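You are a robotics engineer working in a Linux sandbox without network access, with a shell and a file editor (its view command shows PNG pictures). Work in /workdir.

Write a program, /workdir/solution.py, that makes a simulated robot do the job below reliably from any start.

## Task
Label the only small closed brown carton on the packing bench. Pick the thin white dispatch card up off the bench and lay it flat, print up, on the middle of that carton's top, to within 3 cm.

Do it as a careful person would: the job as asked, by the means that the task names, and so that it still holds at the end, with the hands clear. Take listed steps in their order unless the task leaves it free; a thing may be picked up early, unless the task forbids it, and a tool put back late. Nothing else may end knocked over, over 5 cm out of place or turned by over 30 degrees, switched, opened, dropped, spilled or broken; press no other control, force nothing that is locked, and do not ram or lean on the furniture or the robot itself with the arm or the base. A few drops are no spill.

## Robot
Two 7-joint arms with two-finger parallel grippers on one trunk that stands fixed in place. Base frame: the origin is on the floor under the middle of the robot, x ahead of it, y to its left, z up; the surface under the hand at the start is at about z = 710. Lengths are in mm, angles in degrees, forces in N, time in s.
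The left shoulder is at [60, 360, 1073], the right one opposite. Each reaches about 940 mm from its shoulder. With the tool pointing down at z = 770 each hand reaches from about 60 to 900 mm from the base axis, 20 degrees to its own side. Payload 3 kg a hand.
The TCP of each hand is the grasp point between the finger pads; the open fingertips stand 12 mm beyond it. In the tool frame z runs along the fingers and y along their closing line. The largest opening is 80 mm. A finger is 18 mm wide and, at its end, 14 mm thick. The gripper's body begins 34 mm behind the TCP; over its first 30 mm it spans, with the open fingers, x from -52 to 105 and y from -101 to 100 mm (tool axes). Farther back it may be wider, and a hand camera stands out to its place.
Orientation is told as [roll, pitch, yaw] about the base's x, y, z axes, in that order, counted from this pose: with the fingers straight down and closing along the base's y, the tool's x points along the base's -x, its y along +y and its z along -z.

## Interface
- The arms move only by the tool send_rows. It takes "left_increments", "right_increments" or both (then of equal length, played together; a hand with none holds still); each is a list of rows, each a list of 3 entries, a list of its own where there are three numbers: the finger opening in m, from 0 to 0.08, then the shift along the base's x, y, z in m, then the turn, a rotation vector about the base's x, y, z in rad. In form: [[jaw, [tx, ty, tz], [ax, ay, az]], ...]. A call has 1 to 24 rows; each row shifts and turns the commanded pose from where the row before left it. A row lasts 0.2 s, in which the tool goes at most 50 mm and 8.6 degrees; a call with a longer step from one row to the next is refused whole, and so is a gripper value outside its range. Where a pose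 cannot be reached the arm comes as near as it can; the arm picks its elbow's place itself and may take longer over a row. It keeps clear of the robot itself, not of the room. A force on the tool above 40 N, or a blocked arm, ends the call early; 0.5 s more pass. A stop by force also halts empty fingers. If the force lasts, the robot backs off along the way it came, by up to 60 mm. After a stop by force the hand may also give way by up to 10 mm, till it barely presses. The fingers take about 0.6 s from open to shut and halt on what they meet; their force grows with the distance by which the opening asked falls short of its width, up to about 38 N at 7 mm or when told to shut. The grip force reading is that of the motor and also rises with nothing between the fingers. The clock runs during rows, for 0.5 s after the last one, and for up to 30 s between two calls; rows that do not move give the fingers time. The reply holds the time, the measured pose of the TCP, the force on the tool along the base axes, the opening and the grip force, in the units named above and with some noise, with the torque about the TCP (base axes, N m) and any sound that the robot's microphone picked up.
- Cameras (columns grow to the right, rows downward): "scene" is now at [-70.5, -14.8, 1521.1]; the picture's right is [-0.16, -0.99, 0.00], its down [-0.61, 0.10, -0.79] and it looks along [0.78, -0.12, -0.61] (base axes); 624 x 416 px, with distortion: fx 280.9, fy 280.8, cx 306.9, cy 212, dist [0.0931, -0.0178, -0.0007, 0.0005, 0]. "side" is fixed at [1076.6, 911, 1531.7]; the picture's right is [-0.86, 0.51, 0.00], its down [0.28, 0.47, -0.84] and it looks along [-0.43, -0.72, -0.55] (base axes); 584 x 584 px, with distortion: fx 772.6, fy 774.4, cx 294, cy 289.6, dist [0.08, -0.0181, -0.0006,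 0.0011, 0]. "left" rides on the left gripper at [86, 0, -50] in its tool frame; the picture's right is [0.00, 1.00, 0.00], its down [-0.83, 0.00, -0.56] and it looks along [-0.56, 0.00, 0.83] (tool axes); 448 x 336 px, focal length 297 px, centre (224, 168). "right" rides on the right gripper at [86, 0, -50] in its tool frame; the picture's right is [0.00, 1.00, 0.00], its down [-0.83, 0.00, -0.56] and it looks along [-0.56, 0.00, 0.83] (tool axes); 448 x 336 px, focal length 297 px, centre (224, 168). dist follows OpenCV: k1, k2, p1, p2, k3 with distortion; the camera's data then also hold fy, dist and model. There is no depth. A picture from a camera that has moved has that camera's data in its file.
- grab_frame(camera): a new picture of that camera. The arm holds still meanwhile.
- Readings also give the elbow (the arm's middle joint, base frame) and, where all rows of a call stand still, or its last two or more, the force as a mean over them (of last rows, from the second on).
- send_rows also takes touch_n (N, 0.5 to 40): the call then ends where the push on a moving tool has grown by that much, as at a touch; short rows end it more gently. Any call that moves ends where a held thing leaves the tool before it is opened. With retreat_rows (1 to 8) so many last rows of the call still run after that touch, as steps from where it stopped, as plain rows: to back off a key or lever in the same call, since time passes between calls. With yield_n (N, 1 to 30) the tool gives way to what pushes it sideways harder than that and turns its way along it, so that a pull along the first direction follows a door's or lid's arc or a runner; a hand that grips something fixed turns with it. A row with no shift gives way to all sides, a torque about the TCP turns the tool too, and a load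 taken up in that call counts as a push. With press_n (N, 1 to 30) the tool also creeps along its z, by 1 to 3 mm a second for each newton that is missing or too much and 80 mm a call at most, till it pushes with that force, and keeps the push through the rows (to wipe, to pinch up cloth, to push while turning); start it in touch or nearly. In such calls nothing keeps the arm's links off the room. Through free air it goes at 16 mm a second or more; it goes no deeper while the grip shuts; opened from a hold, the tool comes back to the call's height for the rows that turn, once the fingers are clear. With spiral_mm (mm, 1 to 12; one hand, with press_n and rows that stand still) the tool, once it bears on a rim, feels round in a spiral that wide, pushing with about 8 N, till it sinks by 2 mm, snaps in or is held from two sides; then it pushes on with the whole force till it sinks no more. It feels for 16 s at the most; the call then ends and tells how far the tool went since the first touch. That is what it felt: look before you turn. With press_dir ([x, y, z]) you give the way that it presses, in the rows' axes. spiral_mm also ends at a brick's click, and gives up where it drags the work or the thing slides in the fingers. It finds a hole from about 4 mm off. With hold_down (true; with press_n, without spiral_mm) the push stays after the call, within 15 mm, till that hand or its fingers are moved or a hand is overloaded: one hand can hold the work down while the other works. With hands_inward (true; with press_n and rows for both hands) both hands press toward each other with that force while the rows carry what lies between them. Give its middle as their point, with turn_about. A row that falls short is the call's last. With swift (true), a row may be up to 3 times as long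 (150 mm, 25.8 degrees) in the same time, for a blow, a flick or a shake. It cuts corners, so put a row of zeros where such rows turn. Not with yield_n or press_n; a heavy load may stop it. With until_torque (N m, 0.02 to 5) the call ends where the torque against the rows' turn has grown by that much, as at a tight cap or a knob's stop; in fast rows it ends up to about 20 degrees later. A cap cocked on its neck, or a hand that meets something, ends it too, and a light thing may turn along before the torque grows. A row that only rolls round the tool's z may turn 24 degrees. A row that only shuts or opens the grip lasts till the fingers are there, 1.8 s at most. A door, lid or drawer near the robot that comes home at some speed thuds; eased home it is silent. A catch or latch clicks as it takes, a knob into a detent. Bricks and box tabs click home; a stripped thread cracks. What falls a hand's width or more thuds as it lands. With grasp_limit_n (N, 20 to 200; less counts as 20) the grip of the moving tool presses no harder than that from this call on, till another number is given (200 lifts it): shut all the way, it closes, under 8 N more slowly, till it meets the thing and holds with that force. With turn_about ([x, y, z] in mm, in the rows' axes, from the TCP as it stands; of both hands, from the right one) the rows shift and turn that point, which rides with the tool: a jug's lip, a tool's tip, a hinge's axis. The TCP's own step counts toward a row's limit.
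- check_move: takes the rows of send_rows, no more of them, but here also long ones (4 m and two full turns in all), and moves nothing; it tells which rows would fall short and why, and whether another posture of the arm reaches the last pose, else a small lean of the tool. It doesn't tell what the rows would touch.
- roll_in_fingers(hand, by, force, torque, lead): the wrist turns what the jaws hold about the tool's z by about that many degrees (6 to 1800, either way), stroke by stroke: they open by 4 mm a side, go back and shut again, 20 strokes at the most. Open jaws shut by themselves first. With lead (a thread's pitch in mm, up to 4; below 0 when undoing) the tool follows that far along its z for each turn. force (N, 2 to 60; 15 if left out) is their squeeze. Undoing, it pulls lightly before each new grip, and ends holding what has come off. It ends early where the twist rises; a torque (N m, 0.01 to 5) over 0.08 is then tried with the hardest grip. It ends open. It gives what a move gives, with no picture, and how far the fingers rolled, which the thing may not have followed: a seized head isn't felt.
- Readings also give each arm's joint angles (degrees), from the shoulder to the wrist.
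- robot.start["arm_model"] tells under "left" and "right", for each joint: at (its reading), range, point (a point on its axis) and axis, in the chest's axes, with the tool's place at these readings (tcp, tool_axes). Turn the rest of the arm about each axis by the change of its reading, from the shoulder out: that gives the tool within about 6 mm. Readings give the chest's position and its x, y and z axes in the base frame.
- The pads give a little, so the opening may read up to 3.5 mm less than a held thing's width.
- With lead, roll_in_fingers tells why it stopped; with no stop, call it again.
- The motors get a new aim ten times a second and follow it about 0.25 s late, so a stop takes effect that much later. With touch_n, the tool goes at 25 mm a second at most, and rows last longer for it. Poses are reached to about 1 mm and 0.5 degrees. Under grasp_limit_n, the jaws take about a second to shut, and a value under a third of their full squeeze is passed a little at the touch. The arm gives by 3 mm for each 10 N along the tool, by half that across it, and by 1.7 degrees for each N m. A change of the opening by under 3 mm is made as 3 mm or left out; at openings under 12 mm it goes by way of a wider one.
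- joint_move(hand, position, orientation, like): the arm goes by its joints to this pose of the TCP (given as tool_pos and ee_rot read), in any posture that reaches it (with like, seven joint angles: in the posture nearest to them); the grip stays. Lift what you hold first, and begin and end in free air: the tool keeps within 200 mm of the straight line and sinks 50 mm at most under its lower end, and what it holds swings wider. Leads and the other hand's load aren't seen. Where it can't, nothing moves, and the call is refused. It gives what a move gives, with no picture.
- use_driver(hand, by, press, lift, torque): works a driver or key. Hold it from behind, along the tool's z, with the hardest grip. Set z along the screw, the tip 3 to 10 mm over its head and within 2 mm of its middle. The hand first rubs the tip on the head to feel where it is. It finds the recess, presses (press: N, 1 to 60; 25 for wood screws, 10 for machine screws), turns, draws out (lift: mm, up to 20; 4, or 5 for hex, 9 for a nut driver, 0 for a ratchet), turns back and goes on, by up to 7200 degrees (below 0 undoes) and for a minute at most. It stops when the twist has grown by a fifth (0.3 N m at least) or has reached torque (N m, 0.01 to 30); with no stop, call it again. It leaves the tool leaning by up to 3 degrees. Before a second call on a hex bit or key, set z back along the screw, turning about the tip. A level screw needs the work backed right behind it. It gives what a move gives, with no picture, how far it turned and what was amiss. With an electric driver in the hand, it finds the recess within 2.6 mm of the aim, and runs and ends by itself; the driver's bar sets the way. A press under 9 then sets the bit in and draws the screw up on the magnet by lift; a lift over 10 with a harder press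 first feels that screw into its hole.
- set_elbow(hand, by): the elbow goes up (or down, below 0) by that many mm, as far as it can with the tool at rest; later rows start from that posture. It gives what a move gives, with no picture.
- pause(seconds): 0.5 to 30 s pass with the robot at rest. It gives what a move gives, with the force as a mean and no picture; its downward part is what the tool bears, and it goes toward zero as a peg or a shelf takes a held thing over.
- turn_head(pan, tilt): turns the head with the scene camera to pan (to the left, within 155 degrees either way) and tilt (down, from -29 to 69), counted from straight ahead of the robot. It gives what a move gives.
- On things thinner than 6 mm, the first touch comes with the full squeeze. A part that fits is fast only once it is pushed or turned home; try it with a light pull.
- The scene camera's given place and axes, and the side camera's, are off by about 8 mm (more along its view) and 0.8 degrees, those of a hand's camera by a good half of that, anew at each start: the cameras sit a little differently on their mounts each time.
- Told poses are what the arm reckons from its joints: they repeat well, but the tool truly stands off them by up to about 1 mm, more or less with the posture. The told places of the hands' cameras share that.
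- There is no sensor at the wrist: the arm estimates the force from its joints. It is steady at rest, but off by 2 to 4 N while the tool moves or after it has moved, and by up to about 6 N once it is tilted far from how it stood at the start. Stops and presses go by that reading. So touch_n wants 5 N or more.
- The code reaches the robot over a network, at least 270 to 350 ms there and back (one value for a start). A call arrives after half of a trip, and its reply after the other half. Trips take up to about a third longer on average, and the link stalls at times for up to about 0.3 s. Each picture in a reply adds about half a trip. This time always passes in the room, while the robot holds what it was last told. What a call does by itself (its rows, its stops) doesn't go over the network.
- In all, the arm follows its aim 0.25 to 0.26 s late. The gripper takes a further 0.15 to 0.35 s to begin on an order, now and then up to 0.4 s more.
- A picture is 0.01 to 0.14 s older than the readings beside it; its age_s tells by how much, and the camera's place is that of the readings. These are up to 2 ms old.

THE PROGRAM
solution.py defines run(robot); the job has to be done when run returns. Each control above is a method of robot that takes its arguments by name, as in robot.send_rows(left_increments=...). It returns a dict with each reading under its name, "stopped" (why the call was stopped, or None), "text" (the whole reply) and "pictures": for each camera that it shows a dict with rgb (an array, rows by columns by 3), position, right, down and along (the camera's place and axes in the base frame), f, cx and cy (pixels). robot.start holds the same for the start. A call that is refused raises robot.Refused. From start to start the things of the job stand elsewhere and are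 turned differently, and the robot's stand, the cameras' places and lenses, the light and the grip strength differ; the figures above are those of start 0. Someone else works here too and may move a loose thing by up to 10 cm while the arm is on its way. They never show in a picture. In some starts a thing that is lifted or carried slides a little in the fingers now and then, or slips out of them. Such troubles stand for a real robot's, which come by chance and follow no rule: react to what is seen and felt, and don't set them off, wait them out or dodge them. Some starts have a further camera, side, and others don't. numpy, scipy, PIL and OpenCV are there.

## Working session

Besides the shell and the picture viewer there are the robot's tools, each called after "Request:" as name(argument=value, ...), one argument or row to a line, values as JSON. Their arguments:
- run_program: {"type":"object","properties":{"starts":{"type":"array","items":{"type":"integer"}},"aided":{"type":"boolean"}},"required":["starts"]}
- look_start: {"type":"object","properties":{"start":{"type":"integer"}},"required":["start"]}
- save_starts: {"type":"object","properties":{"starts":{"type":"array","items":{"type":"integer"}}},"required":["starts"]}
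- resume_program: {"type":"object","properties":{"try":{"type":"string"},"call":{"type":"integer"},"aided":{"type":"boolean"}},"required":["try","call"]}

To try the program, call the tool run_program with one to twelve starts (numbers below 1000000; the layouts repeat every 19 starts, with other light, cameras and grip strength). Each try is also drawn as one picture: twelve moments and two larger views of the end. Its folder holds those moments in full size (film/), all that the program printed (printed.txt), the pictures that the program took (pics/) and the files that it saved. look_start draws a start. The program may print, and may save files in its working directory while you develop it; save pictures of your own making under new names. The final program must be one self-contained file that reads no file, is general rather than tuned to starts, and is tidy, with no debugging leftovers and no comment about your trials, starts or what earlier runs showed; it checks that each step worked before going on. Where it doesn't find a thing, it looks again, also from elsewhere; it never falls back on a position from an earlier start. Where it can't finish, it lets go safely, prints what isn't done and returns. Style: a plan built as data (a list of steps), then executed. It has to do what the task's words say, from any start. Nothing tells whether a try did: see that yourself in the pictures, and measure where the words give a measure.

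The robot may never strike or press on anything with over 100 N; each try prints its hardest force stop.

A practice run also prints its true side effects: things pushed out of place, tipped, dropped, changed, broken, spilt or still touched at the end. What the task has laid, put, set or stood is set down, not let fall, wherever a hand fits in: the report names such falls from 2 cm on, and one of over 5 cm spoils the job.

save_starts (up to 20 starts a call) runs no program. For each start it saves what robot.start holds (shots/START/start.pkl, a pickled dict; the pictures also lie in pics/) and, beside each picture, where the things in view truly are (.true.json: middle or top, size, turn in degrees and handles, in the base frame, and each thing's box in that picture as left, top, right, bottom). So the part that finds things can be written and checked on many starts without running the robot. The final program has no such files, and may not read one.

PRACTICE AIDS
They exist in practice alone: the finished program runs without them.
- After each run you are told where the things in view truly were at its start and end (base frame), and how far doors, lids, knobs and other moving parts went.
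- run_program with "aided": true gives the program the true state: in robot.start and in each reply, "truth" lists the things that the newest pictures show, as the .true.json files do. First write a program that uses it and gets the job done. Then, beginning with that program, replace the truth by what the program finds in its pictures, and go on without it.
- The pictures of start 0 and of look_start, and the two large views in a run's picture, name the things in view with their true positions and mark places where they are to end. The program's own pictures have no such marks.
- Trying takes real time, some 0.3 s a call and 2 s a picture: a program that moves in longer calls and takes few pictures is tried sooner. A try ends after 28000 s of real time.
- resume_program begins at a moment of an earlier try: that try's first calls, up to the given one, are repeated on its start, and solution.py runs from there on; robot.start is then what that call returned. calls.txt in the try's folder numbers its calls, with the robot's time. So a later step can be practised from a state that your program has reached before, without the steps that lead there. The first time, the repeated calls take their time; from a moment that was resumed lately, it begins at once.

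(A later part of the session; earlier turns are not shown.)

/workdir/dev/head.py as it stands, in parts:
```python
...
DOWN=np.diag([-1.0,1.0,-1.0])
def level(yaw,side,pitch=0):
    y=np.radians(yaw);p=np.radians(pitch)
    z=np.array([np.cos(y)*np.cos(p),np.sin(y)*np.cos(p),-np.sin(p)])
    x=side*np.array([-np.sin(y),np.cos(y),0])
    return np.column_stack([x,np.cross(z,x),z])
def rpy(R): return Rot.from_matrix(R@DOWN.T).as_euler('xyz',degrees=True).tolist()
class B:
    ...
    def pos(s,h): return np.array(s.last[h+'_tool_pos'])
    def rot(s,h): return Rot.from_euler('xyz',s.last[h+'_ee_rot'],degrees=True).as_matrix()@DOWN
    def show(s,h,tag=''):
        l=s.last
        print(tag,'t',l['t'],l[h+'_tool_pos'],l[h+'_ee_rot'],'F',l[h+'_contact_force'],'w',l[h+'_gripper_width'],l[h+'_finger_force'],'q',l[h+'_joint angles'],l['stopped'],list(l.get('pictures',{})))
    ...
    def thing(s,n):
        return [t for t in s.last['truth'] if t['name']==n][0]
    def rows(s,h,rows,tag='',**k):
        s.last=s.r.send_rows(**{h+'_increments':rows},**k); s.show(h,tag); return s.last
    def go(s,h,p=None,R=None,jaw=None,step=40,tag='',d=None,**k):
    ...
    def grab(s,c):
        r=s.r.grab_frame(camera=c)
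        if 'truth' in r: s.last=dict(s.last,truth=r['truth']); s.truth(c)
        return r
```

Request:
run_program(
  starts=[1],
  aided=true,
)

```text
start 1: the program ran to its end; ended at 16 s after 12 calls; force stops 0; side effects: none; picture: runs/002_start1/film.png
truly, at the start (base frame, mm): dispatch card middle [732.0, -295.0, 710.0], turned -90.0 degrees; small carton middle [685.0, 76.0, 755.0], turned -52.0 degrees
truly, at the end (base frame, mm): dispatch card middle [690.0, -231.0, 710.0], turned -89.0 degrees; small carton middle [685.0, 76.0, 755.0], turned -52.0 degrees; paper strip middle [1065.0, -217.0, 711.0], its own corners [[1045.0, -213.0, 710.0], [1082.0, -227.0, 710.0], [1085.0, -222.0, 710.0], [1048.0, -207.0, 710.0]], 100% lying open
truly, parts that move: sheet end turns from -120 (shut) to 120 (open) degrees: 0 at the start, 0 to 0 on the way, 0 at the end

right joints allow a turn about the tool's z of: [140.0, -240.0]
chest position: [-0.0, 0.1, 1073.0]
chest axes: [[1.0, 0.0, 0.0], [0.0, 1.0, 0.0], [0.0, 0.0, 1.0]]
head pan, tilt: [-0.3, 41.6]
stopped in row 6 (right hand): the force on the tool changed by as much as was asked; the commanded pose now lies on the row's line, as far along as the tool got
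    right dispatch card [732.0, -295.0, 710.0] -90.0 0 [710.0, 710.0] [148.0, 105.0, 0.0]
    right small carton [685.0, 76.0, 755.0] -52.0 0 [710.0, 801.0] [105.0, 142.0, 91.0]
slide t 8.8 [687.8, -294.9, 722.6] [0.0, -0.2, 0.1] F [2.9, -0.2, 4.6] w 40.0 0.1 q [4.0, 47.1, 1.9, 104.6, -2.9, 28.3, 7.8] None []
t: 8.8
left_tool_pos: [478.4, 79.9, 1000.7]
left_ee_rot: [0.0, 0.0, -0.1]
left_contact_force: [0.3, -0.6, -0.5]
left_torque: [0.04, 0.05, -0.05]
left_gripper_width: 80.0
left_finger_force: 0.0
left_joint angles: [28.3, -2.5, 5.4, 132.6, 0.3, 49.9, 33.5]
left_elbow: [117.0, 321.1, 1392.0]
right_tool_pos: [687.8, -294.9, 722.6]
right_ee_rot: [0.0, -0.2, 0.1]
right_contact_force: [2.9, -0.2, 4.6]
right_torque: [0.03, -0.14, 0.31]
right_gripper_width: 40.0
right_finger_force: 0.1
right_joint angles: [4.0, 47.1, 1.9, 104.6, -2.9, 28.3, 7.8]
right_elbow: [347.1, -337.0, 1228.0]
right joints allow a turn about the tool's z of: [140.0, -250.0]
chest position: [-0.1, 0.1, 1073.0]
chest axes: [[1.0, 0.0, 0.0001], [0.0, 1.0, 0.0], [-0.0001, 0.0, 1.0]]
head pan, tilt: [-0.3, 41.6]
    right dispatch card [716.0, -295.0, 710.0] -90.0 0 [710.0, 710.0] [148.0, 105.0, 0.0]
    right small carton [685.0, 76.0, 755.0] -52.0 0 [710.0, 801.0] [105.0, 142.0, 91.0]
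slide nopress t 12.4 [647.8, -195.6, 722.7] [0.0, 0.0, 0.1] F [1.0, -4.0, 8.3] w 39.7 0.0 q [13.7, 44.7, 1.8, 109.5, -3.0, 25.8, 17.6] None []
    right dispatch card [691.0, -231.0, 710.0] -89.0 0 [710.0, 711.0] [148.0, 105.0, 0.0]
    right small carton [685.0, 76.0, 755.0] -52.0 0 [710.0, 801.0] [105.0, 142.0, 91.0]
    side dispatch card [691.0, -231.0, 710.0] -89.0 0 [710.0, 711.0] [148.0, 105.0, 0.0]
    side small carton [685.0, 76.0, 755.0] -52.0 0 [710.0, 801.0] [105.0, 142.0, 91.0]
dict_keys(['stopped', 'text', 'taken', 'truth', 'pictures']) taken
up t 15.0 [647.7, -195.7, 780.2] [0.0, 0.0, 0.1] F [0.9, -0.4, 0.7] w 40.0 0.0 q [13.4, 37.0, 2.2, 112.5, -2.6, 30.5, 17.3] None []
    right dispatch card [690.0, -231.0, 710.0] -89.0 0 [710.0, 710.0] [148.0, 105.0, 0.0]
    right small carton [685.0, 76.0, 755.0] -52.0 0 [710.0, 801.0] [105.0, 142.0, 91.0]
```

```bash
cd /workdir; ls runs runs/002_start1 runs/002_start1/*/; grep -v "^left\|^right\|^chest\|^head\|^t:" runs/002_start1/printed.txt | head -20; cat runs/002_start1/calls.txt | cut -c1-200
cat > dev/mont.py <<'EOF'
import sys,glob
from PIL import Image, ImageDraw
def mont(files,out,cols=4,scale=1.0):
    ims=[Image.open(f).convert('RGB') for f in files]
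    w=int(448*scale);h=int(336*scale)
    M=Image.new('RGB',(w*min(cols,len(ims)),h*((len(ims)+cols-1)//cols)))
    for i,(im,f) in enumerate(zip(ims,files)):
        k=min(w/im.width,h/im.height); im=im.resize((int(im.width*k),int(im.height*k)),Image.LANCZOS)
        ImageDraw.Draw(im).text((4,4),f.split('/')[-1][:-4],fill=(255,0,0)); M.paste(im,(w*(i%cols),h*(i//cols)))
    M.save(out)
if __name__=='__main__':
    mont(sys.argv[3:],'/tmp/m.png',int(sys.argv[1]),float(sys.argv[2]))
EOF
python3 dev/mont.py 3 1 $(ls runs/002_start1/pics/*.png | grep -v /000)
```

```text
runs:
002_start1

runs/002_start1:
calls.txt
film
film.png
pics
printed.txt
solution.py

runs/002_start1/film/:
00_0s.png
01_0s.png
02_6s.png
03_6s.png
04_6s.png
05_6s.png
06_12s.png
07_12s.png
08_12s.png
09_12s.png
10_16s.png
11_16s.png

runs/002_start1/pics/:
000_left.json
000_left.png
000_right.json
000_right.png
000_scene.json
000_scene.png
000_side.json
000_side.png
002_right.json
002_right.png
006_right.json
006_right.png
008_right.json
008_right.png
011_right.json
011_right.png
012_side.json
012_side.png
014_right.json
014_right.png
     dispatch card [732.0, -295.0, 710.0] -90.0 0 [710.0, 710.0] [148.0, 105.0, 0.0]
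     small carton [685.0, 76.0, 755.0] -52.0 0 [710.0, 801.0] [105.0, 142.0, 91.0]
above t 2.3 [746.9, -294.7, 759.8] [0.0, 0.2, 0.0] F [-0.7, -0.3, 0.0] w 40.0 0.0 q [3.5, 50.2, 2.2, 90.4, -2.6, 39.6, 6.9] None []
    right dispatch card [732.0, -295.0, 710.0] -90.0 0 [710.0, 710.0] [148.0, 105.0, 0.0]
    right small carton [685.0, 76.0, 755.0] -52.0 0 [710.0, 801.0] [105.0, 142.0, 91.0]
near t 4.1 [747.7, -294.6, 730.5] [0.0, 0.0, 0.1] F [0.5, 0.9, 2.3] w 40.0 0.1 q [3.6, 53.9, 2.0, 88.7, -2.8, 37.4, 6.9] None []
touch t 6.1 [747.6, -294.8, 723.0] [0.0, 0.0, 0.1] F [0.5, -0.5, 3.8] w 40.0 0.1 q [3.7, 54.9, 2.0, 88.1, -2.8, 37.0, 6.9] stopped in row 6 (right hand): the force on the tool changed by as much as was asked; the commanded pose now lies on the row's line, as far along as the tool got []
stopped in row 6 (right hand): the force on the tool changed by as much as was asked; the commanded pose now lies on the row's line, as far along as the tool got
    right dispatch card [732.0, -295.0, 710.0] -90.0 0 [710.0, 710.0] [148.0, 105.0, 0.0]
    right small carton [685.0, 76.0, 755.0] -52.0 0 [710.0, 801.0] [105.0, 142.0, 91.0]
slide t 8.8 [687.8, -294.9, 722.6] [0.0, -0.2, 0.1] F [2.9, -0.2, 4.6] w 40.0 0.1 q [4.0, 47.1, 1.9, 104.6, -2.9, 28.3, 7.8] None []
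    right dispatch card [716.0, -295.0, 710.0] -90.0 0 [710.0, 710.0] [148.0, 105.0, 0.0]
    right small carton [685.0, 76.0, 755.0] -52.0 0 [710.0, 801.0] [105.0, 142.0, 91.0]
slide nopress t 12.4 [647.8, -195.6, 722.7] [0.0, 0.0, 0.1] F [1.0, -4.0, 8.3] w 39.7 0.0 q [13.7, 44.7, 1.8, 109.5, -3.0, 25.8, 17.6] None []
    right dispatch card [691.0, -231.0, 710.0] -89.0 0 [710.0, 711.0] [148.0, 105.0, 0.0]
    right small carton [685.0, 76.0, 755.0] -52.0 0 [710.0, 801.0] [105.0, 142.0, 91.0]
    side dispatch card [691.0, -231.0, 710.0] -89.0 0 [710.0, 711.0] [148.0, 105.0, 0.0]
    side small carton [685.0, 76.0, 755.0] -52.0 0 [710.0, 801.0] [105.0, 142.0, 91.0]
dict_keys(['stopped', 'text', 'taken', 'truth', 'pictures']) taken
up t 15.0 [647.7, -195.7, 780.2] [0.0, 0.0, 0.1] F [0.9, -0.4, 0.7] w 40.0 0.0 q [13.4, 37.0, 2.2, 112.5, -2.6, 30.5, 17.3] None []
1 2.3 s send_rows
2 2.8 s grab_frame
3 4.1 s send_rows
4 6.1 s send_rows
5 6.6 s grab_frame
6 8.8 s send_rows
7 9.2 s grab_frame
8 12.4 s send_rows
9 12.8 s grab_frame
10 13.3 s grab_frame
11 15.0 s send_rows
12 15.3 s grab_frame
```

View /tmp/m.png

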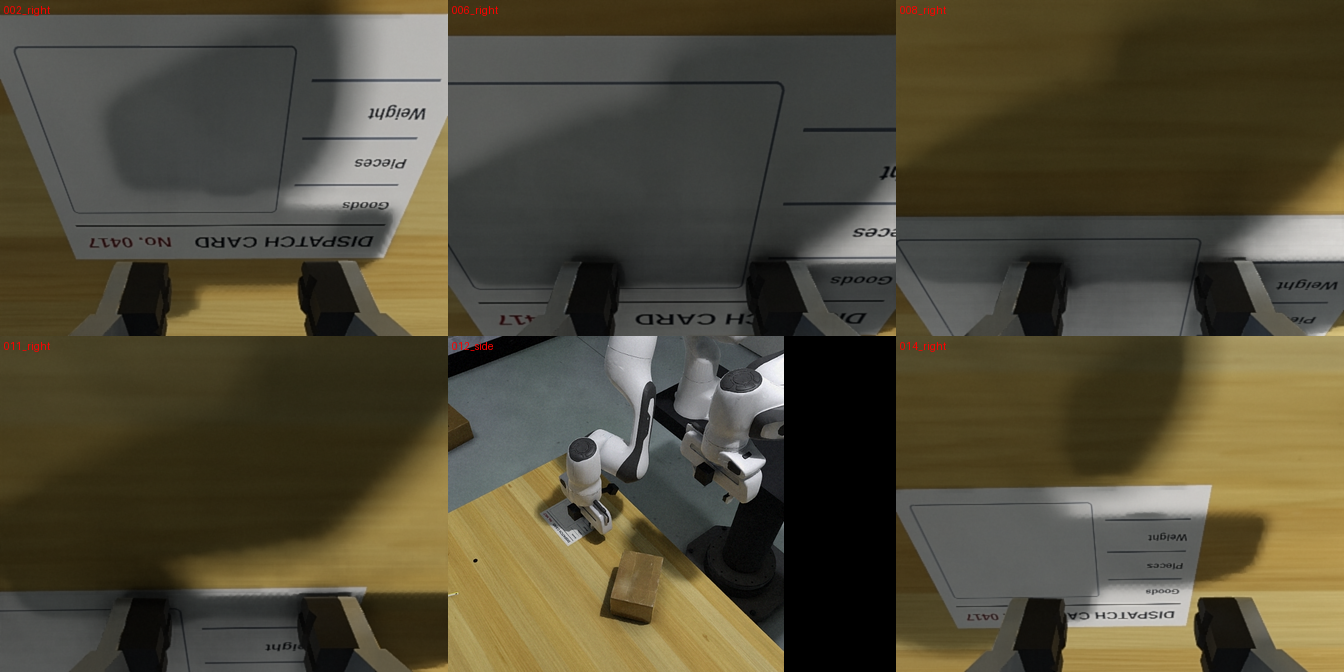

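```bash
cd /workdir; cat dev/head.py > solution.py; cat >> solution.py <<'EOF'
def run(robot):
    b=B(robot); b.show=lambda *a,**k:None; b.truth=lambda *a:None
    def card():
        b.grab('right'); t=b.thing('dispatch card'); return np.array(t['centre']),t['yaw']
    sign=1
    for jaw,press,step in [(0.04,5,4),(0.04,10,10),(0.04,15,10),(0.04,20,10),(0.04,15,4),(0.04,15,20),(0.0,5,10),(0.0,10,10),(0.0,15,10),(0.08,15,10)]:
        c,y=card()
        b.go('right',[c[0],c[1],max(732,b.pos('right')[2]-1000)] if b.pos('right')[2]<800 else [c[0],c[1],740],DOWN,jaw=jaw)
        b.go('right',d=[0,0,-24],step=2,touch_n=5)
        z0=b.pos('right')[2]
        b.rows('right',[[jaw,[0,0,0],[0,0,0]]]*4,press_n=press)
        p0=b.pos('right'); f0=b.last['right_contact_force']
        d=np.array([-40,0,0])*sign if press!=15 else np.array([0,40,0])*sign; sign=-sign
        b.go('right',d=d,step=step,press_n=press)
        p1=b.pos('right'); f1=b.last['right_contact_force']
        b.go('right',d=[0,0,14])
        c1,y1=card()
        print(jaw,press,step,'z',z0,p0[2],p1[2],'F',f0,f1,'tool',(p1-p0).round(1)[:2],'card',(c1-c)[:2],y1-y)
EOF
```

```text
(no output)
```

Request:
run_program(
  starts=[1],
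  aided=true,
)

```text
start 1: the program ran to its end; ended at 94 s after 70 calls; force stops 2, the hardest at 40 N; side effects: none; picture: runs/003_start1/film.png
truly, at the start (base frame, mm): dispatch card middle [732.0, -295.0, 710.0], turned -90.0 degrees; small carton middle [685.0, 76.0, 755.0], turned -52.0 degrees
truly, at the end (base frame, mm): dispatch card middle [790.0, -234.0, 710.0], turned -90.0 degrees; small carton middle [685.0, 76.0, 755.0], turned -52.0 degrees; paper strip middle [1065.0, -217.0, 711.0], its own corners [[1045.0, -213.0, 710.0], [1082.0, -227.0, 710.0], [1085.0, -222.0, 710.0], [1048.0, -207.0, 710.0]], 100% lying open; sheet end middle [1172.0, -291.0, 712.0], turned to 0.0 degrees (shut -120.0, open 120.0); label sheet middle [1189.0, -374.0, 712.0], turned -79.0 degrees
truly, parts that move: sheet end turns from -120 (shut) to 120 (open) degrees: 0 at the start, 0 to 0 on the way, 0 at the end
0.04 5 4 z 734.0 730.0 722.7 F [-0.2, -0.4, 2.3] [2.2, 0.1, 3.7] tool [-38.4  -0.2] card [-2.  0.] 0.0
0.04 10 10 z 725.2 722.6 722.6 F [-2.9, -0.9, 9.4] [-3.5, -0.7, 10.3] tool [40.2 -0.1] card [26.  0.] 0.0
0.04 15 10 z 722.8 722.6 722.6 F [-3.2, 0.0, 14.3] [-1.5, -7.3, 13.3] tool [ 1.7 36.8] card [ 3. 28.] 0.0
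0.04 20 10 z 722.7 722.5 722.7 F [-6.5, -1.7, 19.2] [-1.9, -1.0, 2.6] tool [3.5 0.4] card [5. 0.] 0.0
0.04 15 4 z 722.7 722.5 722.6 F [-5.8, -0.6, 15.2] [-0.1, -9.0, 14.6] tool [ 1.9 36.5] card [ 3. 37.] 0.0
0.04 15 20 z 722.9 722.5 722.8 F [-4.7, -2.3, 15.2] [-0.3, -0.9, 1.5] tool [  1.1 -20.4] card [  3. -12.] 0.0
0.0 5 10 z 722.8 722.8 722.7 F [1.0, -1.8, 5.6] [1.7, -1.1, 2.8] tool [-40.7  -0.1] card [-14.   1.] 0.0
0.0 10 10 z 722.7 722.6 722.7 F [-1.6, 0.3, 9.9] [-5.0, 1.0, 11.6] tool [39.3  0.1] card [28.  0.] 0.0
0.0 15 10 z 722.8 722.7 722.3 F [-4.2, -1.1, 14.8] [-1.1, -7.0, 15.9] tool [ 1.9 37. ] card [ 3. 34.] 0.0
0.08 15 10 z 723.0 722.5 722.6 F [-1.2, -0.5, 15.1] [0.8, 7.1, 15.5] tool [  1.7 -36.4] card [  3. -27.] 0.0
```

```bash
cd /workdir; cat dev/head.py > solution.py; cat >> solution.py <<'EOF'
def run(robot):
    b=B(robot); b.show=lambda *a,**k:None; b.truth=lambda *a:None
    def card():
        b.grab('right'); t=b.thing('dispatch card'); return np.array(t['centre']),t['yaw']
    sign=1
    for i,(jaw,press,step,pos) in enumerate([(0.04,10,4,0),(0.04,10,4,0),(0.04,6,4,0),(0.04,6,2,0),(0.04,12,6,0),(0.04,12,6,0),(0.04,10,4,1),(0.04,10,4,1),(0.04,12,8,1),(0.04,12,8,1),(0.07,12,4,0),(0.07,12,4,0),(0.0,12,4,0),(0.0,12,4,0)]):
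        c,y=card()
        b.go('right',[c[0],c[1],730],DOWN,jaw=jaw)
        b.go('right',d=[0,0,-7],step=3.5)
        z0=b.pos('right')[2]
        b.rows('right',[[jaw,[0,0,0],[0,0,0]]]*6,press_n=press)
        p0=b.pos('right'); f0=b.last['right_contact_force']
        d=np.array([-60,30,0])*sign; sign=-sign
        if pos:
            b.go('right',d=[0,0,-press*0.3])
            f0=b.last['right_contact_force']
            b.go('right',d=d,step=step)
        else:
            b.go('right',d=d,step=step,press_n=press)
        p1=b.pos('right'); f1=b.last['right_contact_force']; st=b.last['stopped']
        b.go('right',d=[0,0,14])
        c1,y1=card()
        print(jaw,press,step,pos,'z',z0,p0[2],p1[2],'F',f0,f1,'tool',(p1-p0).round(1)[:2],'card',(c1-c)[:2],y1-y,st)
    for jaw in (0.04,0.07):
        c,y=card()
        b.go('right',[c[0],c[1],730],DOWN,jaw=jaw)
        b.go('right',d=[0,0,-7],step=3.5)
        b.rows('right',[[jaw,[0,0,0],[0,0,0]]]*6,press_n=12)
        b.rows('right',[[jaw,[0,0,0],[0,0,np.radians(45/12)]]]*12,press_n=12)
        b.go('right',d=[0,0,14])
        c1,y1=card()
        print('turn',jaw,(c1-c)[:2],y1-y,b.last['right_ee_rot'])
EOF
```

```text
(no output)
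```

Request:
run_program(
  starts=[1],
  aided=true,
)

```text
start 1: the program ran to its end; ended at 182 s after 117 calls; force stops 0; side effects: none; picture: runs/004_start1/film.png
truly, at the start (base frame, mm): dispatch card middle [732.0, -295.0, 710.0], turned -90.0 degrees; small carton middle [685.0, 76.0, 755.0], turned -52.0 degrees
truly, at the end (base frame, mm): dispatch card middle [774.0, -286.0, 710.0], turned -81.0 degrees; small carton middle [685.0, 76.0, 755.0], turned -52.0 degrees; paper strip middle [1065.0, -217.0, 711.0], its own corners [[1045.0, -213.0, 710.0], [1082.0, -227.0, 710.0], [1085.0, -222.0, 710.0], [1048.0, -207.0, 710.0]], 100% lying open; fragile label middle [1151.0, -336.0, 713.0], turned -79.0 degrees; sheet end middle [1172.0, -291.0, 712.0], turned to 0.0 degrees (shut -120.0, open 120.0); label sheet middle [1189.0, -374.0, 712.0], turned -79.0 degrees
truly, parts that move: sheet end turns from -120 (shut) to 120 (open) degrees: 0 at the start, 0 to 0 on the way, 0 at the end
0.04 10 4 0 z 723.0 722.7 722.6 F [-2.0, 0.9, 9.5] [5.2, -4.0, 8.7] tool [-57.4  29.1] card [-47.  25.] 0.0 None
0.04 10 4 0 z 723.2 722.8 722.6 F [1.1, -1.2, 8.4] [-4.1, 1.3, 9.3] tool [ 58.5 -30.3] card [ 49. -23.] 0.0 None
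0.04 6 4 0 z 724.0 722.6 722.9 F [-1.5, -0.9, 5.9] [2.6, -2.4, 4.9] tool [-59.9  30.4] card [-34.  20.] 0.0 None
0.04 6 2 0 z 723.2 722.7 722.8 F [-0.2, 0.3, 6.8] [-2.2, 0.9, 4.1] tool [ 61.  -30.4] card [ 43. -19.] 1.0 None
0.04 12 6 0 z 723.7 722.5 722.7 F [-3.6, -2.2, 11.7] [6.2, -3.2, 11.5] tool [-57.4  29.2] card [-46.  25.] -1.0 None
0.04 12 6 0 z 724.2 722.5 722.6 F [-3.3, -0.7, 11.6] [-6.2, 1.9, 11.6] tool [ 59.1 -28.9] card [ 52. -22.] 0.0 None
0.04 10 4 1 z 723.1 722.7 722.6 F [-5.0, -1.3, 15.0] [5.6, -4.9, 11.6] tool [-56.8  29.5] card [-54.  28.] 0.0 None
0.04 10 4 1 z 723.8 722.7 722.4 F [-2.1, -1.1, 14.2] [-4.4, 4.3, 14.1] tool [ 59.4 -29.3] card [ 59. -28.] 0.0 None
0.04 12 8 1 z 724.2 722.5 722.5 F [-5.7, -1.4, 17.6] [6.5, -3.0, 16.4] tool [-56.2  28.3] card [-50.  26.] 0.0 None
0.04 12 8 1 z 723.9 722.7 722.5 F [-5.2, 0.1, 19.7] [-7.1, 1.7, 17.9] tool [ 60.4 -27.4] card [ 59. -25.] 0.0 None
0.07 12 4 0 z 722.8 722.4 722.5 F [-2.7, -1.1, 11.7] [4.3, -3.5, 9.5] tool [-57.7  29.6] card [-51.  28.] 0.0 None
0.07 12 4 0 z 722.7 722.7 722.8 F [-4.5, -1.1, 13.5] [-5.2, 2.9, 13.0] tool [ 59.2 -29.5] card [ 56. -27.] 0.0 None
0.0 12 4 0 z 723.3 722.7 722.6 F [-4.2, -0.4, 12.1] [4.1, -3.5, 11.6] tool [-57.1  30.2] card [-52.  29.] 0.0 None
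0.0 12 4 0 z 723.9 722.7 722.5 F [-1.9, -1.7, 10.9] [-3.2, 2.1, 11.9] tool [ 59.3 -29.7] card [ 56. -27.] 0.0 None
turn 0.04 [1. 0.] 0.0 [0.0, -0.2, 44.9]
turn 0.07 [ 1. -1.] 9.0 [0.3, 0.3, 44.9]
```

```bash
cd /workdir; cat dev/head.py > solution.py; cat >> solution.py <<'EOF'
def run(robot):
    b=B(robot)
    def card():
        b.grab('right'); t=b.thing('dispatch card'); return np.array(t['centre']),t['yaw']
    goal=np.array([518,-100,710])
    for k in range(4):
        c,y=card()
        d=goal-c; d[2]=0
        if np.linalg.norm(d)<4: break
        off=np.array([20,0,0])
        b.go('right',[c[0]+off[0],c[1],735],DOWN,jaw=0.05,tag='above')
        b.go('right',[c[0]+off[0],c[1],723.5],step=4)
        b.rows('right',[[0.05,[0,0,0],[0,0,0]]]*5,press_n=14)
        b.go('right',d=d*min(1,192/np.linalg.norm(d)),step=4,press_n=14,tag='slide')
        b.go('right',d=[0,0,14])
    b.go('right',[560,-330,960],Rot.from_euler('z',60,degrees=True).as_matrix()@DOWN,tag='obs')
    c,y=card()
    b.go('left',[450,200,950],DOWN,jaw=0.04)
    r=robot.joint_move(hand='left',position=[410,c[1],860],orientation=rpy(level(0,1)),like=[70,60,-15,115,-115,75,90]); b.last=r; b.show('left','jm'); print(r['text'].split('head pan')[1])
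    b.go('left',[410,c[1],711],level(0,1),tag='down')
    b.grab('left');b.grab('right');b.grab('scene');b.grab('side')
    b.go('left',[c[0]-52.5+6,c[1],711],level(0,1),step=10,tag='in')
    b.grab('left');b.grab('right');b.grab('side')
    b.rows('left',[[0.0,[0,0,0],[0,0,0]]]*2,tag='shut'); b.jaw['left']=0
    b.grab('left');b.grab('right')
    b.go('left',d=[0,0,130],step=15,tag='lift')
    b.grab('left');b.grab('right');b.grab('scene');b.grab('side')
    for p,yaw in (((630,76,830),0),((830,20,830),40),((830,20,830),-80),((520,304,830),-60)):
        d=np.array(p)-b.pos('left')
        r=robot.check_move(left_increments=[[0.0,(d/1000).tolist(),[0,0,float(np.radians(yaw))]]])
        print({k:v for k,v in r.items()})
EOF
```

```text
(no output)
```

Request:
run_program(
  starts=[1],
  aided=true,
)

```text
start 1: the program ran to its end; ended at 67 s after 47 calls; force stops 0; side effects: none; picture: runs/005_start1/film.png
truly, at the start (base frame, mm): dispatch card middle [732.0, -295.0, 710.0], turned -90.0 degrees; small carton middle [685.0, 76.0, 755.0], turned -52.0 degrees
truly, at the end (base frame, mm): dispatch card middle [521.0, -100.0, 710.0], turned -90.0 degrees; small carton middle [685.0, 76.0, 755.0], turned -52.0 degrees
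truly, parts that move: sheet end turns from -120 (shut) to 120 (open) degrees: 0 at the start, 0 to 0 on the way, 0 at the end
{'name': 'dispatch card', 'centre': [521.0, -100.0, 710.0], 'size': [148.0, 105.0, 0.0], 'yaw': -90.0, 'tilt': 0, 'foot_top_z': [710.0, 710.0]}, {'name': 'small carton', 'centre': [685.0, 76.0, 755.0], 'size': [105.0, 142.0, 91.0], 'yaw': -52.0, 'tilt': 0, 'foot_top_z': [710.0, 801.0]}], 'pictures': {}}
{'stopped': None, 'text': 'left hand would fall short: row 1 (row 1: the arm is stretched; short by 7.0 mm and 1.0 degrees; no clear posture reaches the last pose from here; it does with the tool turned by [0.0, 0.0, -30.0] degrees about the base axes)', 'left hand would fall short': 'row 1 (row 1: the arm is stretched; short by 7.0 mm and 1.0 degrees; no clear posture reaches the last pose from here; it does with the tool turned by [0.0, 0.0, -30.0] degrees about the base axes)', 'truth': [{'name': 'dispatch card', 'centre': [521.0, -100.0, 710.0], 'size': [148.0, 105.0, 0.0], 'yaw': -90.0, 'tilt': 0, 'foot_top_z': [710.0, 710.0]}, {'name': 'small carton', 'centre': [685.0, 76.0, 755.0], 'size': [105.0, 142.0, 91.0], 'yaw': -52.0, 'tilt': 0, 'foot_top_z': [710.0, 801.0]}], 'pictures': {}}
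{'stopped': None, 'text': 'left hand would fall short: row 1 (row 1: joint 5, 7 at its end (1 is at the shoulder); short by 244.0 mm and 44.0 degrees; another posture of the arm reaches the last pose)', 'left hand would fall short': 'row 1 (row 1: joint 5, 7 at its end (1 is at the shoulder); short by 244.0 mm and 44.0 degrees; another posture of the arm reaches the last pose)', 'truth': [{'name': 'dispatch card', 'centre': [521.0, -100.0, 710.0], 'size': [148.0, 105.0, 0.0], 'yaw': -90.0, 'tilt': 0, 'foot_top_z': [710.0, 710.0]}, {'name': 'small carton', 'centre': [685.0, 76.0, 755.0], 'size': [105.0, 142.0, 91.0], 'yaw': -52.0, 'tilt': 0, 'foot_top_z': [710.0, 801.0]}], 'pictures': {}}
{'stopped': None, 'text': 'left hand would fall short: row 1 (row 1: joint 5, 7 at its end (1 is at the shoulder); short by 189.0 mm and 27.0 degrees; another posture of the arm reaches the last pose)', 'left hand would fall short': 'row 1 (row 1: joint 5, 7 at its end (1 is at the shoulder); short by 189.0 mm and 27.0 degrees; another posture of the arm reaches the last pose)', 'truth': [{'name': 'dispatch card', 'centre': [521.0, -100.0, 710.0], 'size': [148.0, 105.0, 0.0], 'yaw': -90.0, 'tilt': 0, 'foot_top_z': [710.0, 710.0]}, {'name': 'small carton', 'centre': [685.0, 76.0, 755.0], 'size': [105.0, 142.0, 91.0], 'yaw': -52.0, 'tilt': 0, 'foot_top_z': [710.0, 801.0]}], 'pictures': {}}
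```

```bash
cd /workdir; grep -v "small carton" runs/005_start1/printed.txt | cut -c1-260 | tail -36 ; ls runs/005_start1/pics/*.png | tail -14; python3 dev/mont.py 4 1 $(ls runs/005_start1/pics/*.png | tail -13 | sed '7d')
```

```text
    right dispatch card [599.0, -172.0, 710.0] -90.0 0 [710.0, 710.0] [148.0, 105.0, 0.0]
above t 21.5 [618.8, -171.7, 736.0] [0.0, 0.2, 0.0] F [-0.7, -0.4, 0.5] w 50.0 0.0 q [16.5, 40.7, 1.9, 114.9, -2.9, 24.6, 20.6] None []
 t 23.3 [619.5, -171.8, 723.1] [-0.1, -0.2, 0.0] F [0.1, -0.7, 3.8] w 50.0 0.1 q [16.8, 42.5, 1.6, 114.2, -3.1, 23.1, 20.8] None []
 t 25.3 [620.1, -171.5, 722.6] [0.0, -0.4, 0.0] F [-1.5, -0.5, 12.1] w 50.0 0.1 q [16.7, 42.7, 1.6, 114.1, -3.1, 22.9, 20.8] None []
slide t 31.0 [553.2, -110.5, 722.6] [0.0, -0.6, -0.1] F [3.0, -5.1, 13.1] w 49.9 0.1 q [25.5, 39.0, 1.0, 122.5, -2.9, 18.0, 29.3] None []
slide t 32.7 [541.1, -100.3, 722.6] [0.0, -0.5, -0.1] F [4.4, -6.4, 13.5] w 49.9 0.1 q [27.1, 38.5, 1.0, 123.7, -2.9, 17.4, 30.7] None []
 t 33.8 [538.6, -99.4, 729.8] [-0.1, 0.1, -0.1] F [0.4, -1.2, 0.5] w 50.0 0.0 q [26.9, 37.2, 1.3, 124.3, -2.6, 18.6, 30.6] None []
    right dispatch card [524.0, -102.0, 710.0] -90.0 0 [710.0, 710.0] [148.0, 105.0, 0.0]
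above t 35.6 [543.4, -102.0, 735.4] [0.0, 0.1, -0.1] F [-0.7, 0.1, -1.0] w 50.0 0.1 q [26.3, 36.7, 1.5, 123.9, -2.6, 19.5, 30.0] None []
 t 37.1 [544.2, -101.8, 723.4] [-0.1, 0.1, -0.1] F [0.9, 0.8, 3.6] w 50.0 0.1 q [26.4, 38.5, 1.3, 123.0, -2.6, 18.6, 30.1] None []
 t 39.0 [544.7, -101.6, 722.7] [0.0, 0.0, -0.1] F [-3.5, -2.3, 12.5] w 50.0 0.0 q [26.4, 38.8, 1.3, 122.8, -2.6, 18.4, 30.1] None []
slide t 40.4 [541.0, -99.8, 722.6] [0.0, -0.5, -0.2] F [4.6, -1.9, 11.3] w 50.0 0.1 q [27.1, 38.5, 1.0, 123.7, -2.7, 17.4, 30.7] None []
 t 41.5 [538.0, -99.8, 731.1] [0.0, -0.5, -0.2] F [1.0, 0.1, 1.8] w 50.0 0.2 q [27.2, 36.9, 1.1, 124.8, -2.7, 17.9, 30.8] None []
    right dispatch card [521.0, -100.0, 710.0] -90.0 0 [710.0, 710.0] [148.0, 105.0, 0.0]
obs t 44.6 [559.1, -329.8, 961.0] [0.3, 0.2, 60.7] F [1.3, 2.0, 1.3] w 50.0 0.1 q [-5.1, 0.9, 8.6, 135.2, -0.2, 44.2, -57.1] None []
    right dispatch card [521.0, -100.0, 710.0] -90.0 0 [710.0, 710.0] [148.0, 105.0, 0.0]
 t 46.9 [449.5, 200.2, 949.8] [-0.1, 0.0, -0.1] F [-1.1, -0.8, -0.4] w 40.0 0.0 q [22.7, -10.5, -0.5, 150.7, 0.1, 39.8, 22.1] None []
jm t 50.4 [409.9, -100.3, 859.7] [90.0, -0.2, -90.2] F [-0.3, -1.9, -3.0] w 40.0 0.1 q [80.2, 36.5, -8.7, 124.7, -104.6, 79.8, 73.2] None []
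, tilt: [-0.3, 41.6]
down t 51.9 [410.1, -100.0, 783.7] [90.0, 0.2, -90.0] F [-0.4, -0.9, -2.3] w 40.0 0.1 q [79.3, 48.6, -7.3, 117.7, -104.0, 81.2, 77.7] None []
    left dispatch card [521.0, -100.0, 710.0] -90.0 0 [710.0, 710.0] [148.0, 105.0, 0.0]
    right dispatch card [521.0, -100.0, 710.0] -90.0 0 [710.0, 710.0] [148.0, 105.0, 0.0]
    scene dispatch card [521.0, -100.0, 710.0] -90.0 0 [710.0, 710.0] [148.0, 105.0, 0.0]
    side dispatch card [521.0, -100.0, 710.0] -90.0 0 [710.0, 710.0] [148.0, 105.0, 0.0]
in t 55.2 [410.3, -99.8, 783.9] [90.0, 0.2, -90.0] F [-0.3, -0.9, -2.4] w 40.0 0.0 q [79.3, 48.5, -7.3, 117.8, -104.0, 81.1, 77.7] None []
    left dispatch card [521.0, -100.0, 710.0] -90.0 0 [710.0, 710.0] [148.0, 105.0, 0.0]
    right dispatch card [521.0, -100.0, 710.0] -90.0 0 [710.0, 710.0] [148.0, 105.0, 0.0]
    side dispatch card [521.0, -100.0, 710.0] -90.0 0 [710.0, 710.0] [148.0, 105.0, 0.0]
shut t 58.9 [410.3, -99.8, 783.9] [90.0, 0.2, -90.0] F [-0.3, -0.9, -2.4] w 0.0 27.0 q [79.3, 48.5, -7.3, 117.8, -104.0, 81.1, 77.7] None []
    left dispatch card [521.0, -100.0, 710.0] -90.0 0 [710.0, 710.0] [148.0, 105.0, 0.0]
    right dispatch card [521.0, -100.0, 710.0] -90.0 0 [710.0, 710.0] [148.0, 105.0, 0.0]
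lift t 62.9 [410.5, -99.6, 913.5] [89.9, 0.2, -90.1] F [0.3, -2.1, -3.1] w 0.0 27.5 q [80.9, 28.2, -9.8, 128.4, -104.7, 78.8, 68.2] None []
    left dispatch card [521.0, -100.0, 710.0] -90.0 0 [710.0, 710.0] [148.0, 105.0, 0.0]
    right dispatch card [521.0, -100.0, 710.0] -90.0 0 [710.0, 710.0] [148.0, 105.0, 0.0]
    scene dispatch card [521.0, -100.0, 710.0] -90.0 0 [710.0, 710.0] [148.0, 105.0, 0.0]
    side dispatch card [521.0, -100.0, 710.0] -90.0 0 [710.0, 710.0] [148.0, 105.0, 0.0]
runs/005_start1/pics/031_right.png
runs/005_start1/pics/036_left.png
runs/005_start1/pics/037_right.png
runs/005_start1/pics/038_scene.png
runs/005_start1/pics/039_side.png
runs/005_start1/pics/041_left.png
runs/005_start1/pics/042_right.png
runs/005_start1/pics/043_side.png
runs/005_start1/pics/046_left.png
runs/005_start1/pics/047_right.png
runs/005_start1/pics/049_left.png
runs/005_start1/pics/050_right.png
runs/005_start1/pics/051_scene.png
runs/005_start1/pics/052_side.png
```

View /tmp/m.png

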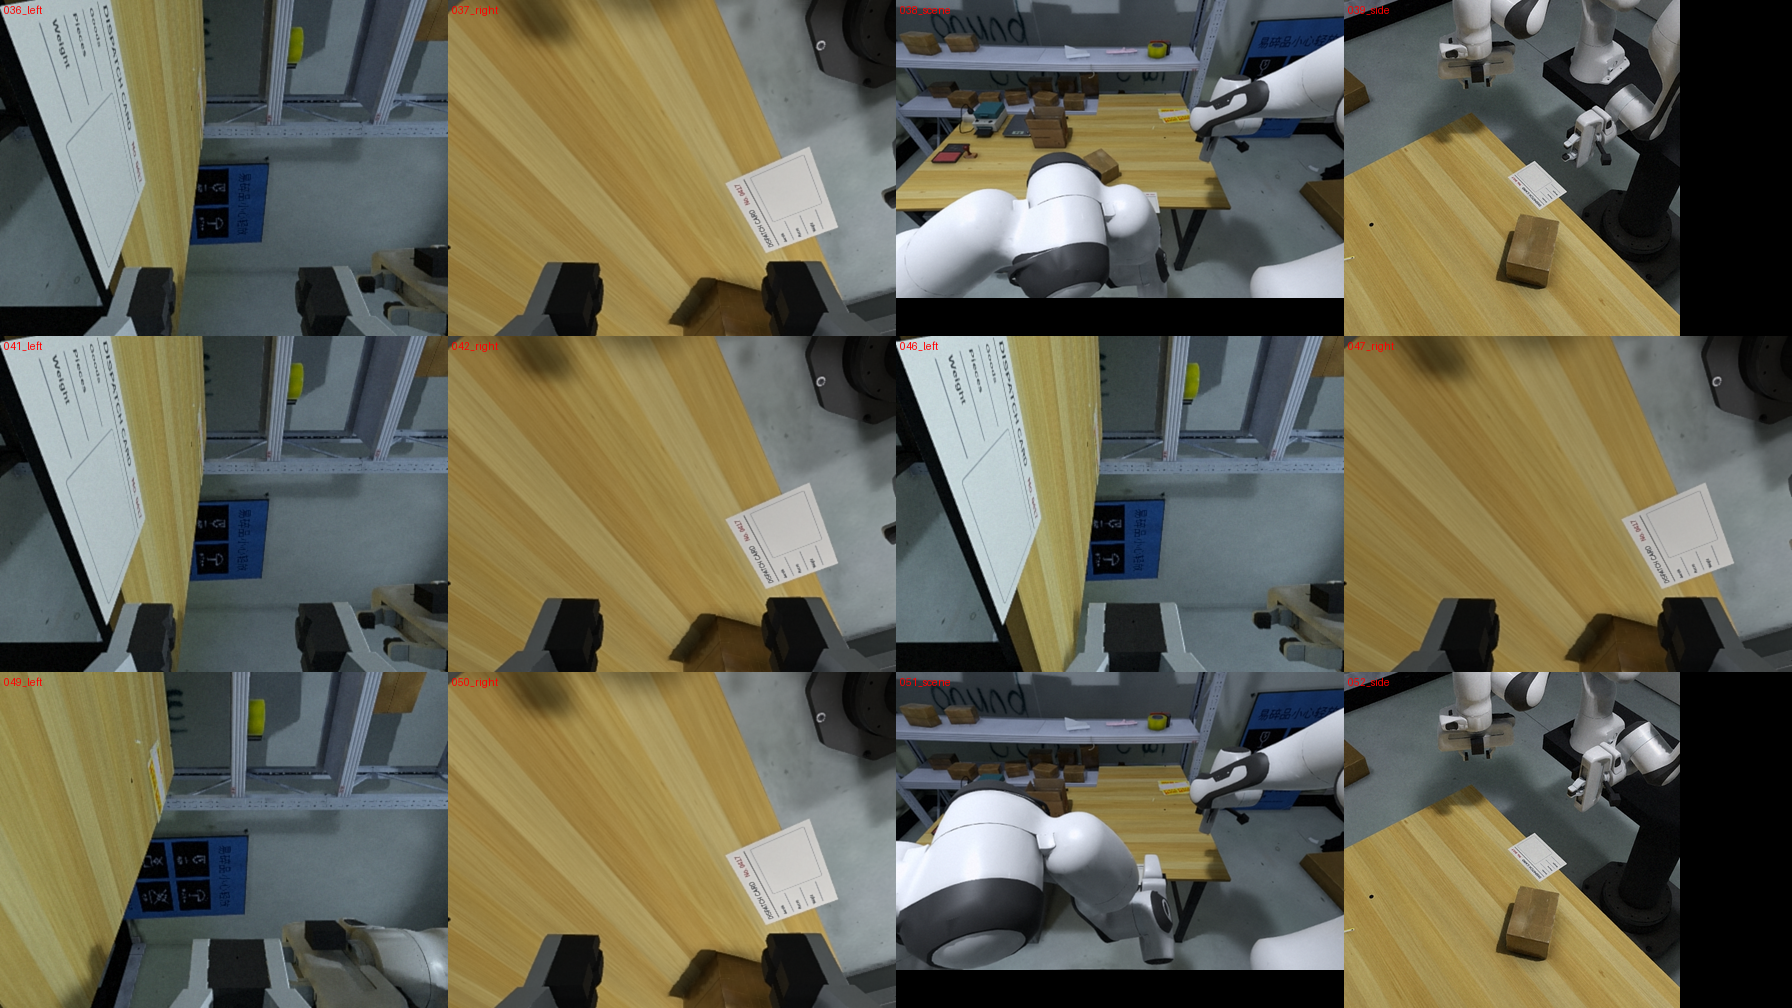

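```bash
cd /workdir; grep -n joint_move runs/005_start1/calls.txt; cat dev/head.py > solution.py; cat >> solution.py <<'EOF'
def run(robot):
    b=B(robot); b.jaw['left']=0.04
    def chk(path):
        p=b.pos('left');R=b.rot('left');rows=[]
        for q,S in path:
            rows.append([0.04,((np.array(q)-p)/1000).tolist(),Rot.from_matrix(S@R.T).as_rotvec().tolist()]); p=np.array(q);R=S
        return robot.check_move(left_increments=rows)['text']
    for y in (-100,50):
      for yaw in (0,-20,20):
        for x in (410,430,450,470):
            print(y,yaw,x,chk([((x,y,860),level(yaw,1)),((x,y,711),level(yaw,1))])[:170])
EOF
```

```text
26:26 50.4 s joint_move
```

Request:
resume_program(
  try="runs/005_start1",
  call=26,
  aided=true,
)

```text
start 1: the program ran to its end; ended at 60 s after 24 calls; force stops 0; side effects: none; picture: runs/006_start1/film.png
truly, at the start (base frame, mm): dispatch card middle [732.0, -295.0, 710.0], turned -90.0 degrees; small carton middle [685.0, 76.0, 755.0], turned -52.0 degrees
truly, at the end (base frame, mm): dispatch card middle [521.0, -100.0, 710.0], turned -90.0 degrees; small carton middle [685.0, 76.0, 755.0], turned -52.0 degrees
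truly, parts that move: sheet end turns from -120 (shut) to 120 (open) degrees: 0 at the start, 0 to 0 on the way, 0 at the end
t hand would fall short: row 2 (row 2: the arm would meet the robot's body; short by 23.0 mm and 0.0 degrees; no clear posture reaches the last pose from here; it does
-100 0 470 every row is in reach
-100 -20 410 left hand would fall short: row 2 (row 2: the arm would meet the robot's body; short by 70.0 mm and 0.0 degrees; no clear posture reaches the last pose from here; it does
-100 -20 430 left hand would fall short: row 2 (row 2: the arm would meet the robot's body; short by 56.0 mm and 0.0 degrees; no clear posture reaches the last pose from here; it does
-100 -20 450 every row is in reach
-100 -20 470 every row is in reach
-100 20 410 left hand would fall short: row 2 (row 2: the arm would meet the robot's body; short by 71.0 mm and 0.0 degrees; no clear posture reaches the last pose from here; it does
-100 20 430 left hand would fall short: row 2 (row 2: the arm would meet the robot's body; short by 57.0 mm and 0.0 degrees; no clear posture reaches the last pose from here; it does
-100 20 450 every row is in reach
-100 20 470 every row is in reach
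50 0 410 left hand would fall short: row 2 (row 2: the arm would meet the robot's body; short by 74.0 mm and 0.0 degrees; no clear posture reaches the last pose from here; it does
50 0 430 left hand would fall short: row 2 (row 2: the arm would meet the robot's body; short by 68.0 mm and 0.0 degrees; no clear posture reaches the last pose from here; it does
50 0 450 left hand would fall short: row 2 (row 2: the arm would meet the robot's body; short by 23.0 mm and 0.0 degrees; no clear posture reaches the last pose from here; it does
50 0 470 every row is in reach
50 -20 410 left hand would fall short: row 2 (row 2: the arm would meet the robot's body; short by 71.0 mm and 0.0 degrees; no clear posture reaches the last pose from here; it does
50 -20 430 left hand would fall short: row 2 (row 2: the arm would meet the robot's body; short by 56.0 mm and 0.0 degrees; no clear posture reaches the last pose from here; it does
50 -20 450 every row is in reach
50 -20 470 every row is in reach
50 20 410 left hand would fall short: row 2 (row 2: the arm would meet the robot's body; short by 71.0 mm and 0.0 degrees; no clear posture reaches the last pose from here; it does
50 20 430 left hand would fall short: row 2 (row 2: the arm would meet the robot's body; short by 56.0 mm and 0.0 degrees; no clear posture reaches the last pose from here; it does
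50 20 450 every row is in reach
50 20 470 every row is in reach
```

```bash
cd /workdir; cat dev/head.py > solution.py; cat >> solution.py <<'EOF'
CART=[(646,277,-119),(685,76,-52),(750,36,-11),(581,304,-136),(802,150,-26),(623,358,163),(786,55,-159),(757,217,-148),(846,11,-83),(889,22,-82),(867,194,115),(768,254,-23),(801,51,111),(735,78,-160),(878,136,-153),(645,304,-135),(692,92,-30),(811,26,78),(597,120,174),(950,0,0),(700,-80,0),(700,450,0)]
def run(robot):
    b=B(robot); b.jaw['left']=0.04
    def chk(path):
        p=b.pos('left');R=b.rot('left');rows=[]
        for q,S in path:
            rows.append([0.04,((np.array(q)-p)/1000).tolist(),Rot.from_matrix(S@R.T).as_rotvec().tolist()]); p=np.array(q);R=S
        return robot.check_move(left_increments=rows)['text']
    print(' '*22,' '.join('%3d'%a for a in range(-60,91,10)))
    for x,y,cy in CART:
        out=[]
        for yaw in range(-60,91,10):
            u=np.array([np.cos(np.radians(yaw)),np.sin(np.radians(yaw)),0])
            p=np.array([x,y,815])-66*u
            t=chk([((472,-100,850),level(0,1)),(p+[0,0,35],level(yaw,1,7)),(p,level(yaw,1,7))])
            out.append('  .' if 'every' in t else '  S' if 'stretched' in t else '  B' if 'body' in t else '  '+t.split('joint ')[1][0] if 'joint ' in t else '  ?')
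        print('%4d %4d n=%4d rad=%3d'%(x,y,(cy+90)%180-90,np.degrees(np.arctan2(y-360,x-60))),' '.join(out))
EOF
```

```text
(no output)
```

Request:
resume_program(
  try="runs/005_start1",
  call=26,
)

```text
start 1: the program ran to its end; ended at 189 s after 352 calls; force stops 0; side effects: none; picture: runs/007_start1/film.png
truly, at the start (base frame, mm): dispatch card middle [732.0, -295.0, 710.0], turned -90.0 degrees; small carton middle [685.0, 76.0, 755.0], turned -52.0 degrees
truly, at the end (base frame, mm): dispatch card middle [521.0, -100.0, 710.0], turned -90.0 degrees; small carton middle [685.0, 76.0, 755.0], turned -52.0 degrees
                       -60 -50 -40 -30 -20 -10   0  10  20  30  40  50  60  70  80  90
 646  277 n=  61 rad= -8   5   5   5   5   5   5   .   .   .   .   .   .   .   .   .   .
 685   76 n= -52 rad=-24   5   5   5   5   .   .   .   .   .   .   .   .   .   .   S   S
 750   36 n= -11 rad=-25   5   5   5   5   .   .   .   .   .   .   .   .   S   S   S   S
 581  304 n=  44 rad= -6   5   5   5   5   5   5   .   .   .   .   .   .   .   .   .   .
 802  150 n= -26 rad=-15   5   5   5   5   5   .   .   .   .   .   .   .   .   S   S   S
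 623  358 n= -17 rad=  0   5   5   5   5   5   5   .   .   .   .   .   .   .   .   .   .
 786   55 n=  21 rad=-22   5   5   5   5   .   .   .   .   .   .   .   .   S   S   S   S
 757  217 n=  32 rad=-11   5   5   5   5   5   5   .   .   .   .   .   .   .   .   .   S
 846   11 n= -83 rad=-23   5   5   5   5   .   .   .   .   .   .   S   S   S   S   S   S
 889   22 n= -82 rad=-22   5   5   5   5   .   .   .   .   .   .   S   S   S   S   S   S
 867  194 n= -65 rad=-11   5   5   5   5   5   5   .   .   .   .   .   .   S   S   S   S
 768  254 n= -23 rad= -8   5   5   5   5   5   5   .   .   .   .   .   .   .   .   .   S
 801   51 n= -69 rad=-22   5   5   5   5   .   .   .   .   .   .   .   .   S   S   S   S
 735   78 n=  20 rad=-22   5   5   5   5   .   .   .   .   .   .   .   .   .   S   S   S
 878  136 n=  27 rad=-15   5   5   5   5   5   .   .   .   .   .   .   S   S   S   S   S
 645  304 n=  45 rad= -5   5   5   5   5   5   5   .   .   .   .   .   .   .   .   .   .
 692   92 n= -30 rad=-22   5   5   5   5   .   .   .   .   .   .   .   .   .   .   S   S
 811   26 n=  78 rad=-23   5   5   5   5   .   .   .   .   .   .   .   S   S   S   S   S
 597  120 n=  -6 rad=-24   5   5   5   5   .   .   .   .   .   .   .   .   .   .   .   .
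 950    0 n=   0 rad=-22   5   5   5   5   .   .   .   S   S   S   S   S   S   S   S   S
 700  -80 n=   0 rad=-34   5   5   5   .   .   .   .   .   .   .   .   S   S   S   S   S
 700  450 n=   0 rad=  8   5   5   5   5   5   5   5   .   .   .   .   .   .   .   .   .
```

```bash
cd /workdir; cat dev/head.py > solution.py; cat >> solution.py <<'EOF'
def run(robot):
    b=B(robot); b.jaw['left']=0.05
    e=521-52.5
    b.go('left',[e-30,-100,780],level(0,1,22),tag='a')
    b.go('left',[e-30,-100,716],level(0,1,22),tag='b')
    b.grab('left');b.grab('side')
    b.go('left',[e+6,-100,711],level(0,1),step=6,tag='in')
    b.grab('left');b.grab('right');b.grab('side')
    b.rows('left',[[0.0,[0,0,0],[0,0,0]]]*1,tag='shut'); b.jaw['left']=0
    b.grab('left')
    b.go('left',d=[0,0,140],step=15,tag='lift')
    b.grab('right');b.grab('side')
    yaw=38;u=np.array([np.cos(np.radians(yaw)),np.sin(np.radians(yaw)),0])
    L=52.5-6; pitch=10
    top=np.array([685,76,801.])
    p=top-u*L*np.cos(np.radians(pitch))+[0,0,(L+52.5)*np.sin(np.radians(pitch))]
    b.go('left',p+[0,0,30],level(yaw,1,pitch),step=20,tag='over')
    b.go('right',[680,-200,1000],Rot.from_euler('z',90,degrees=True).as_matrix()@DOWN,tag='obs')
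    b.grab('right');b.grab('side')
    b.go('left',p+[0,0,2],level(yaw,1,pitch),step=5,tag='down')
    b.grab('right');b.grab('side')
    # open about the lower pad
    for w,pt in ((0.012,10),(0.03,25),(0.04,40)):
        R=level(yaw,1,pt); up=-R[:,1] if R[2,1]<0 else R[:,1]
        tip=top-u*(52.5-18)+[0,0,2+14*np.cos(np.radians(pt))]
        b.go('left',tip-12*R[:,2]+up*w*500,R,jaw=w,step=3,tag='ramp')
        b.grab('right');b.grab('side')
    b.go('left',d=-u*40,step=4,tag='back')
    b.grab('right');b.grab('side')
EOF
```

```text
(no output)
```

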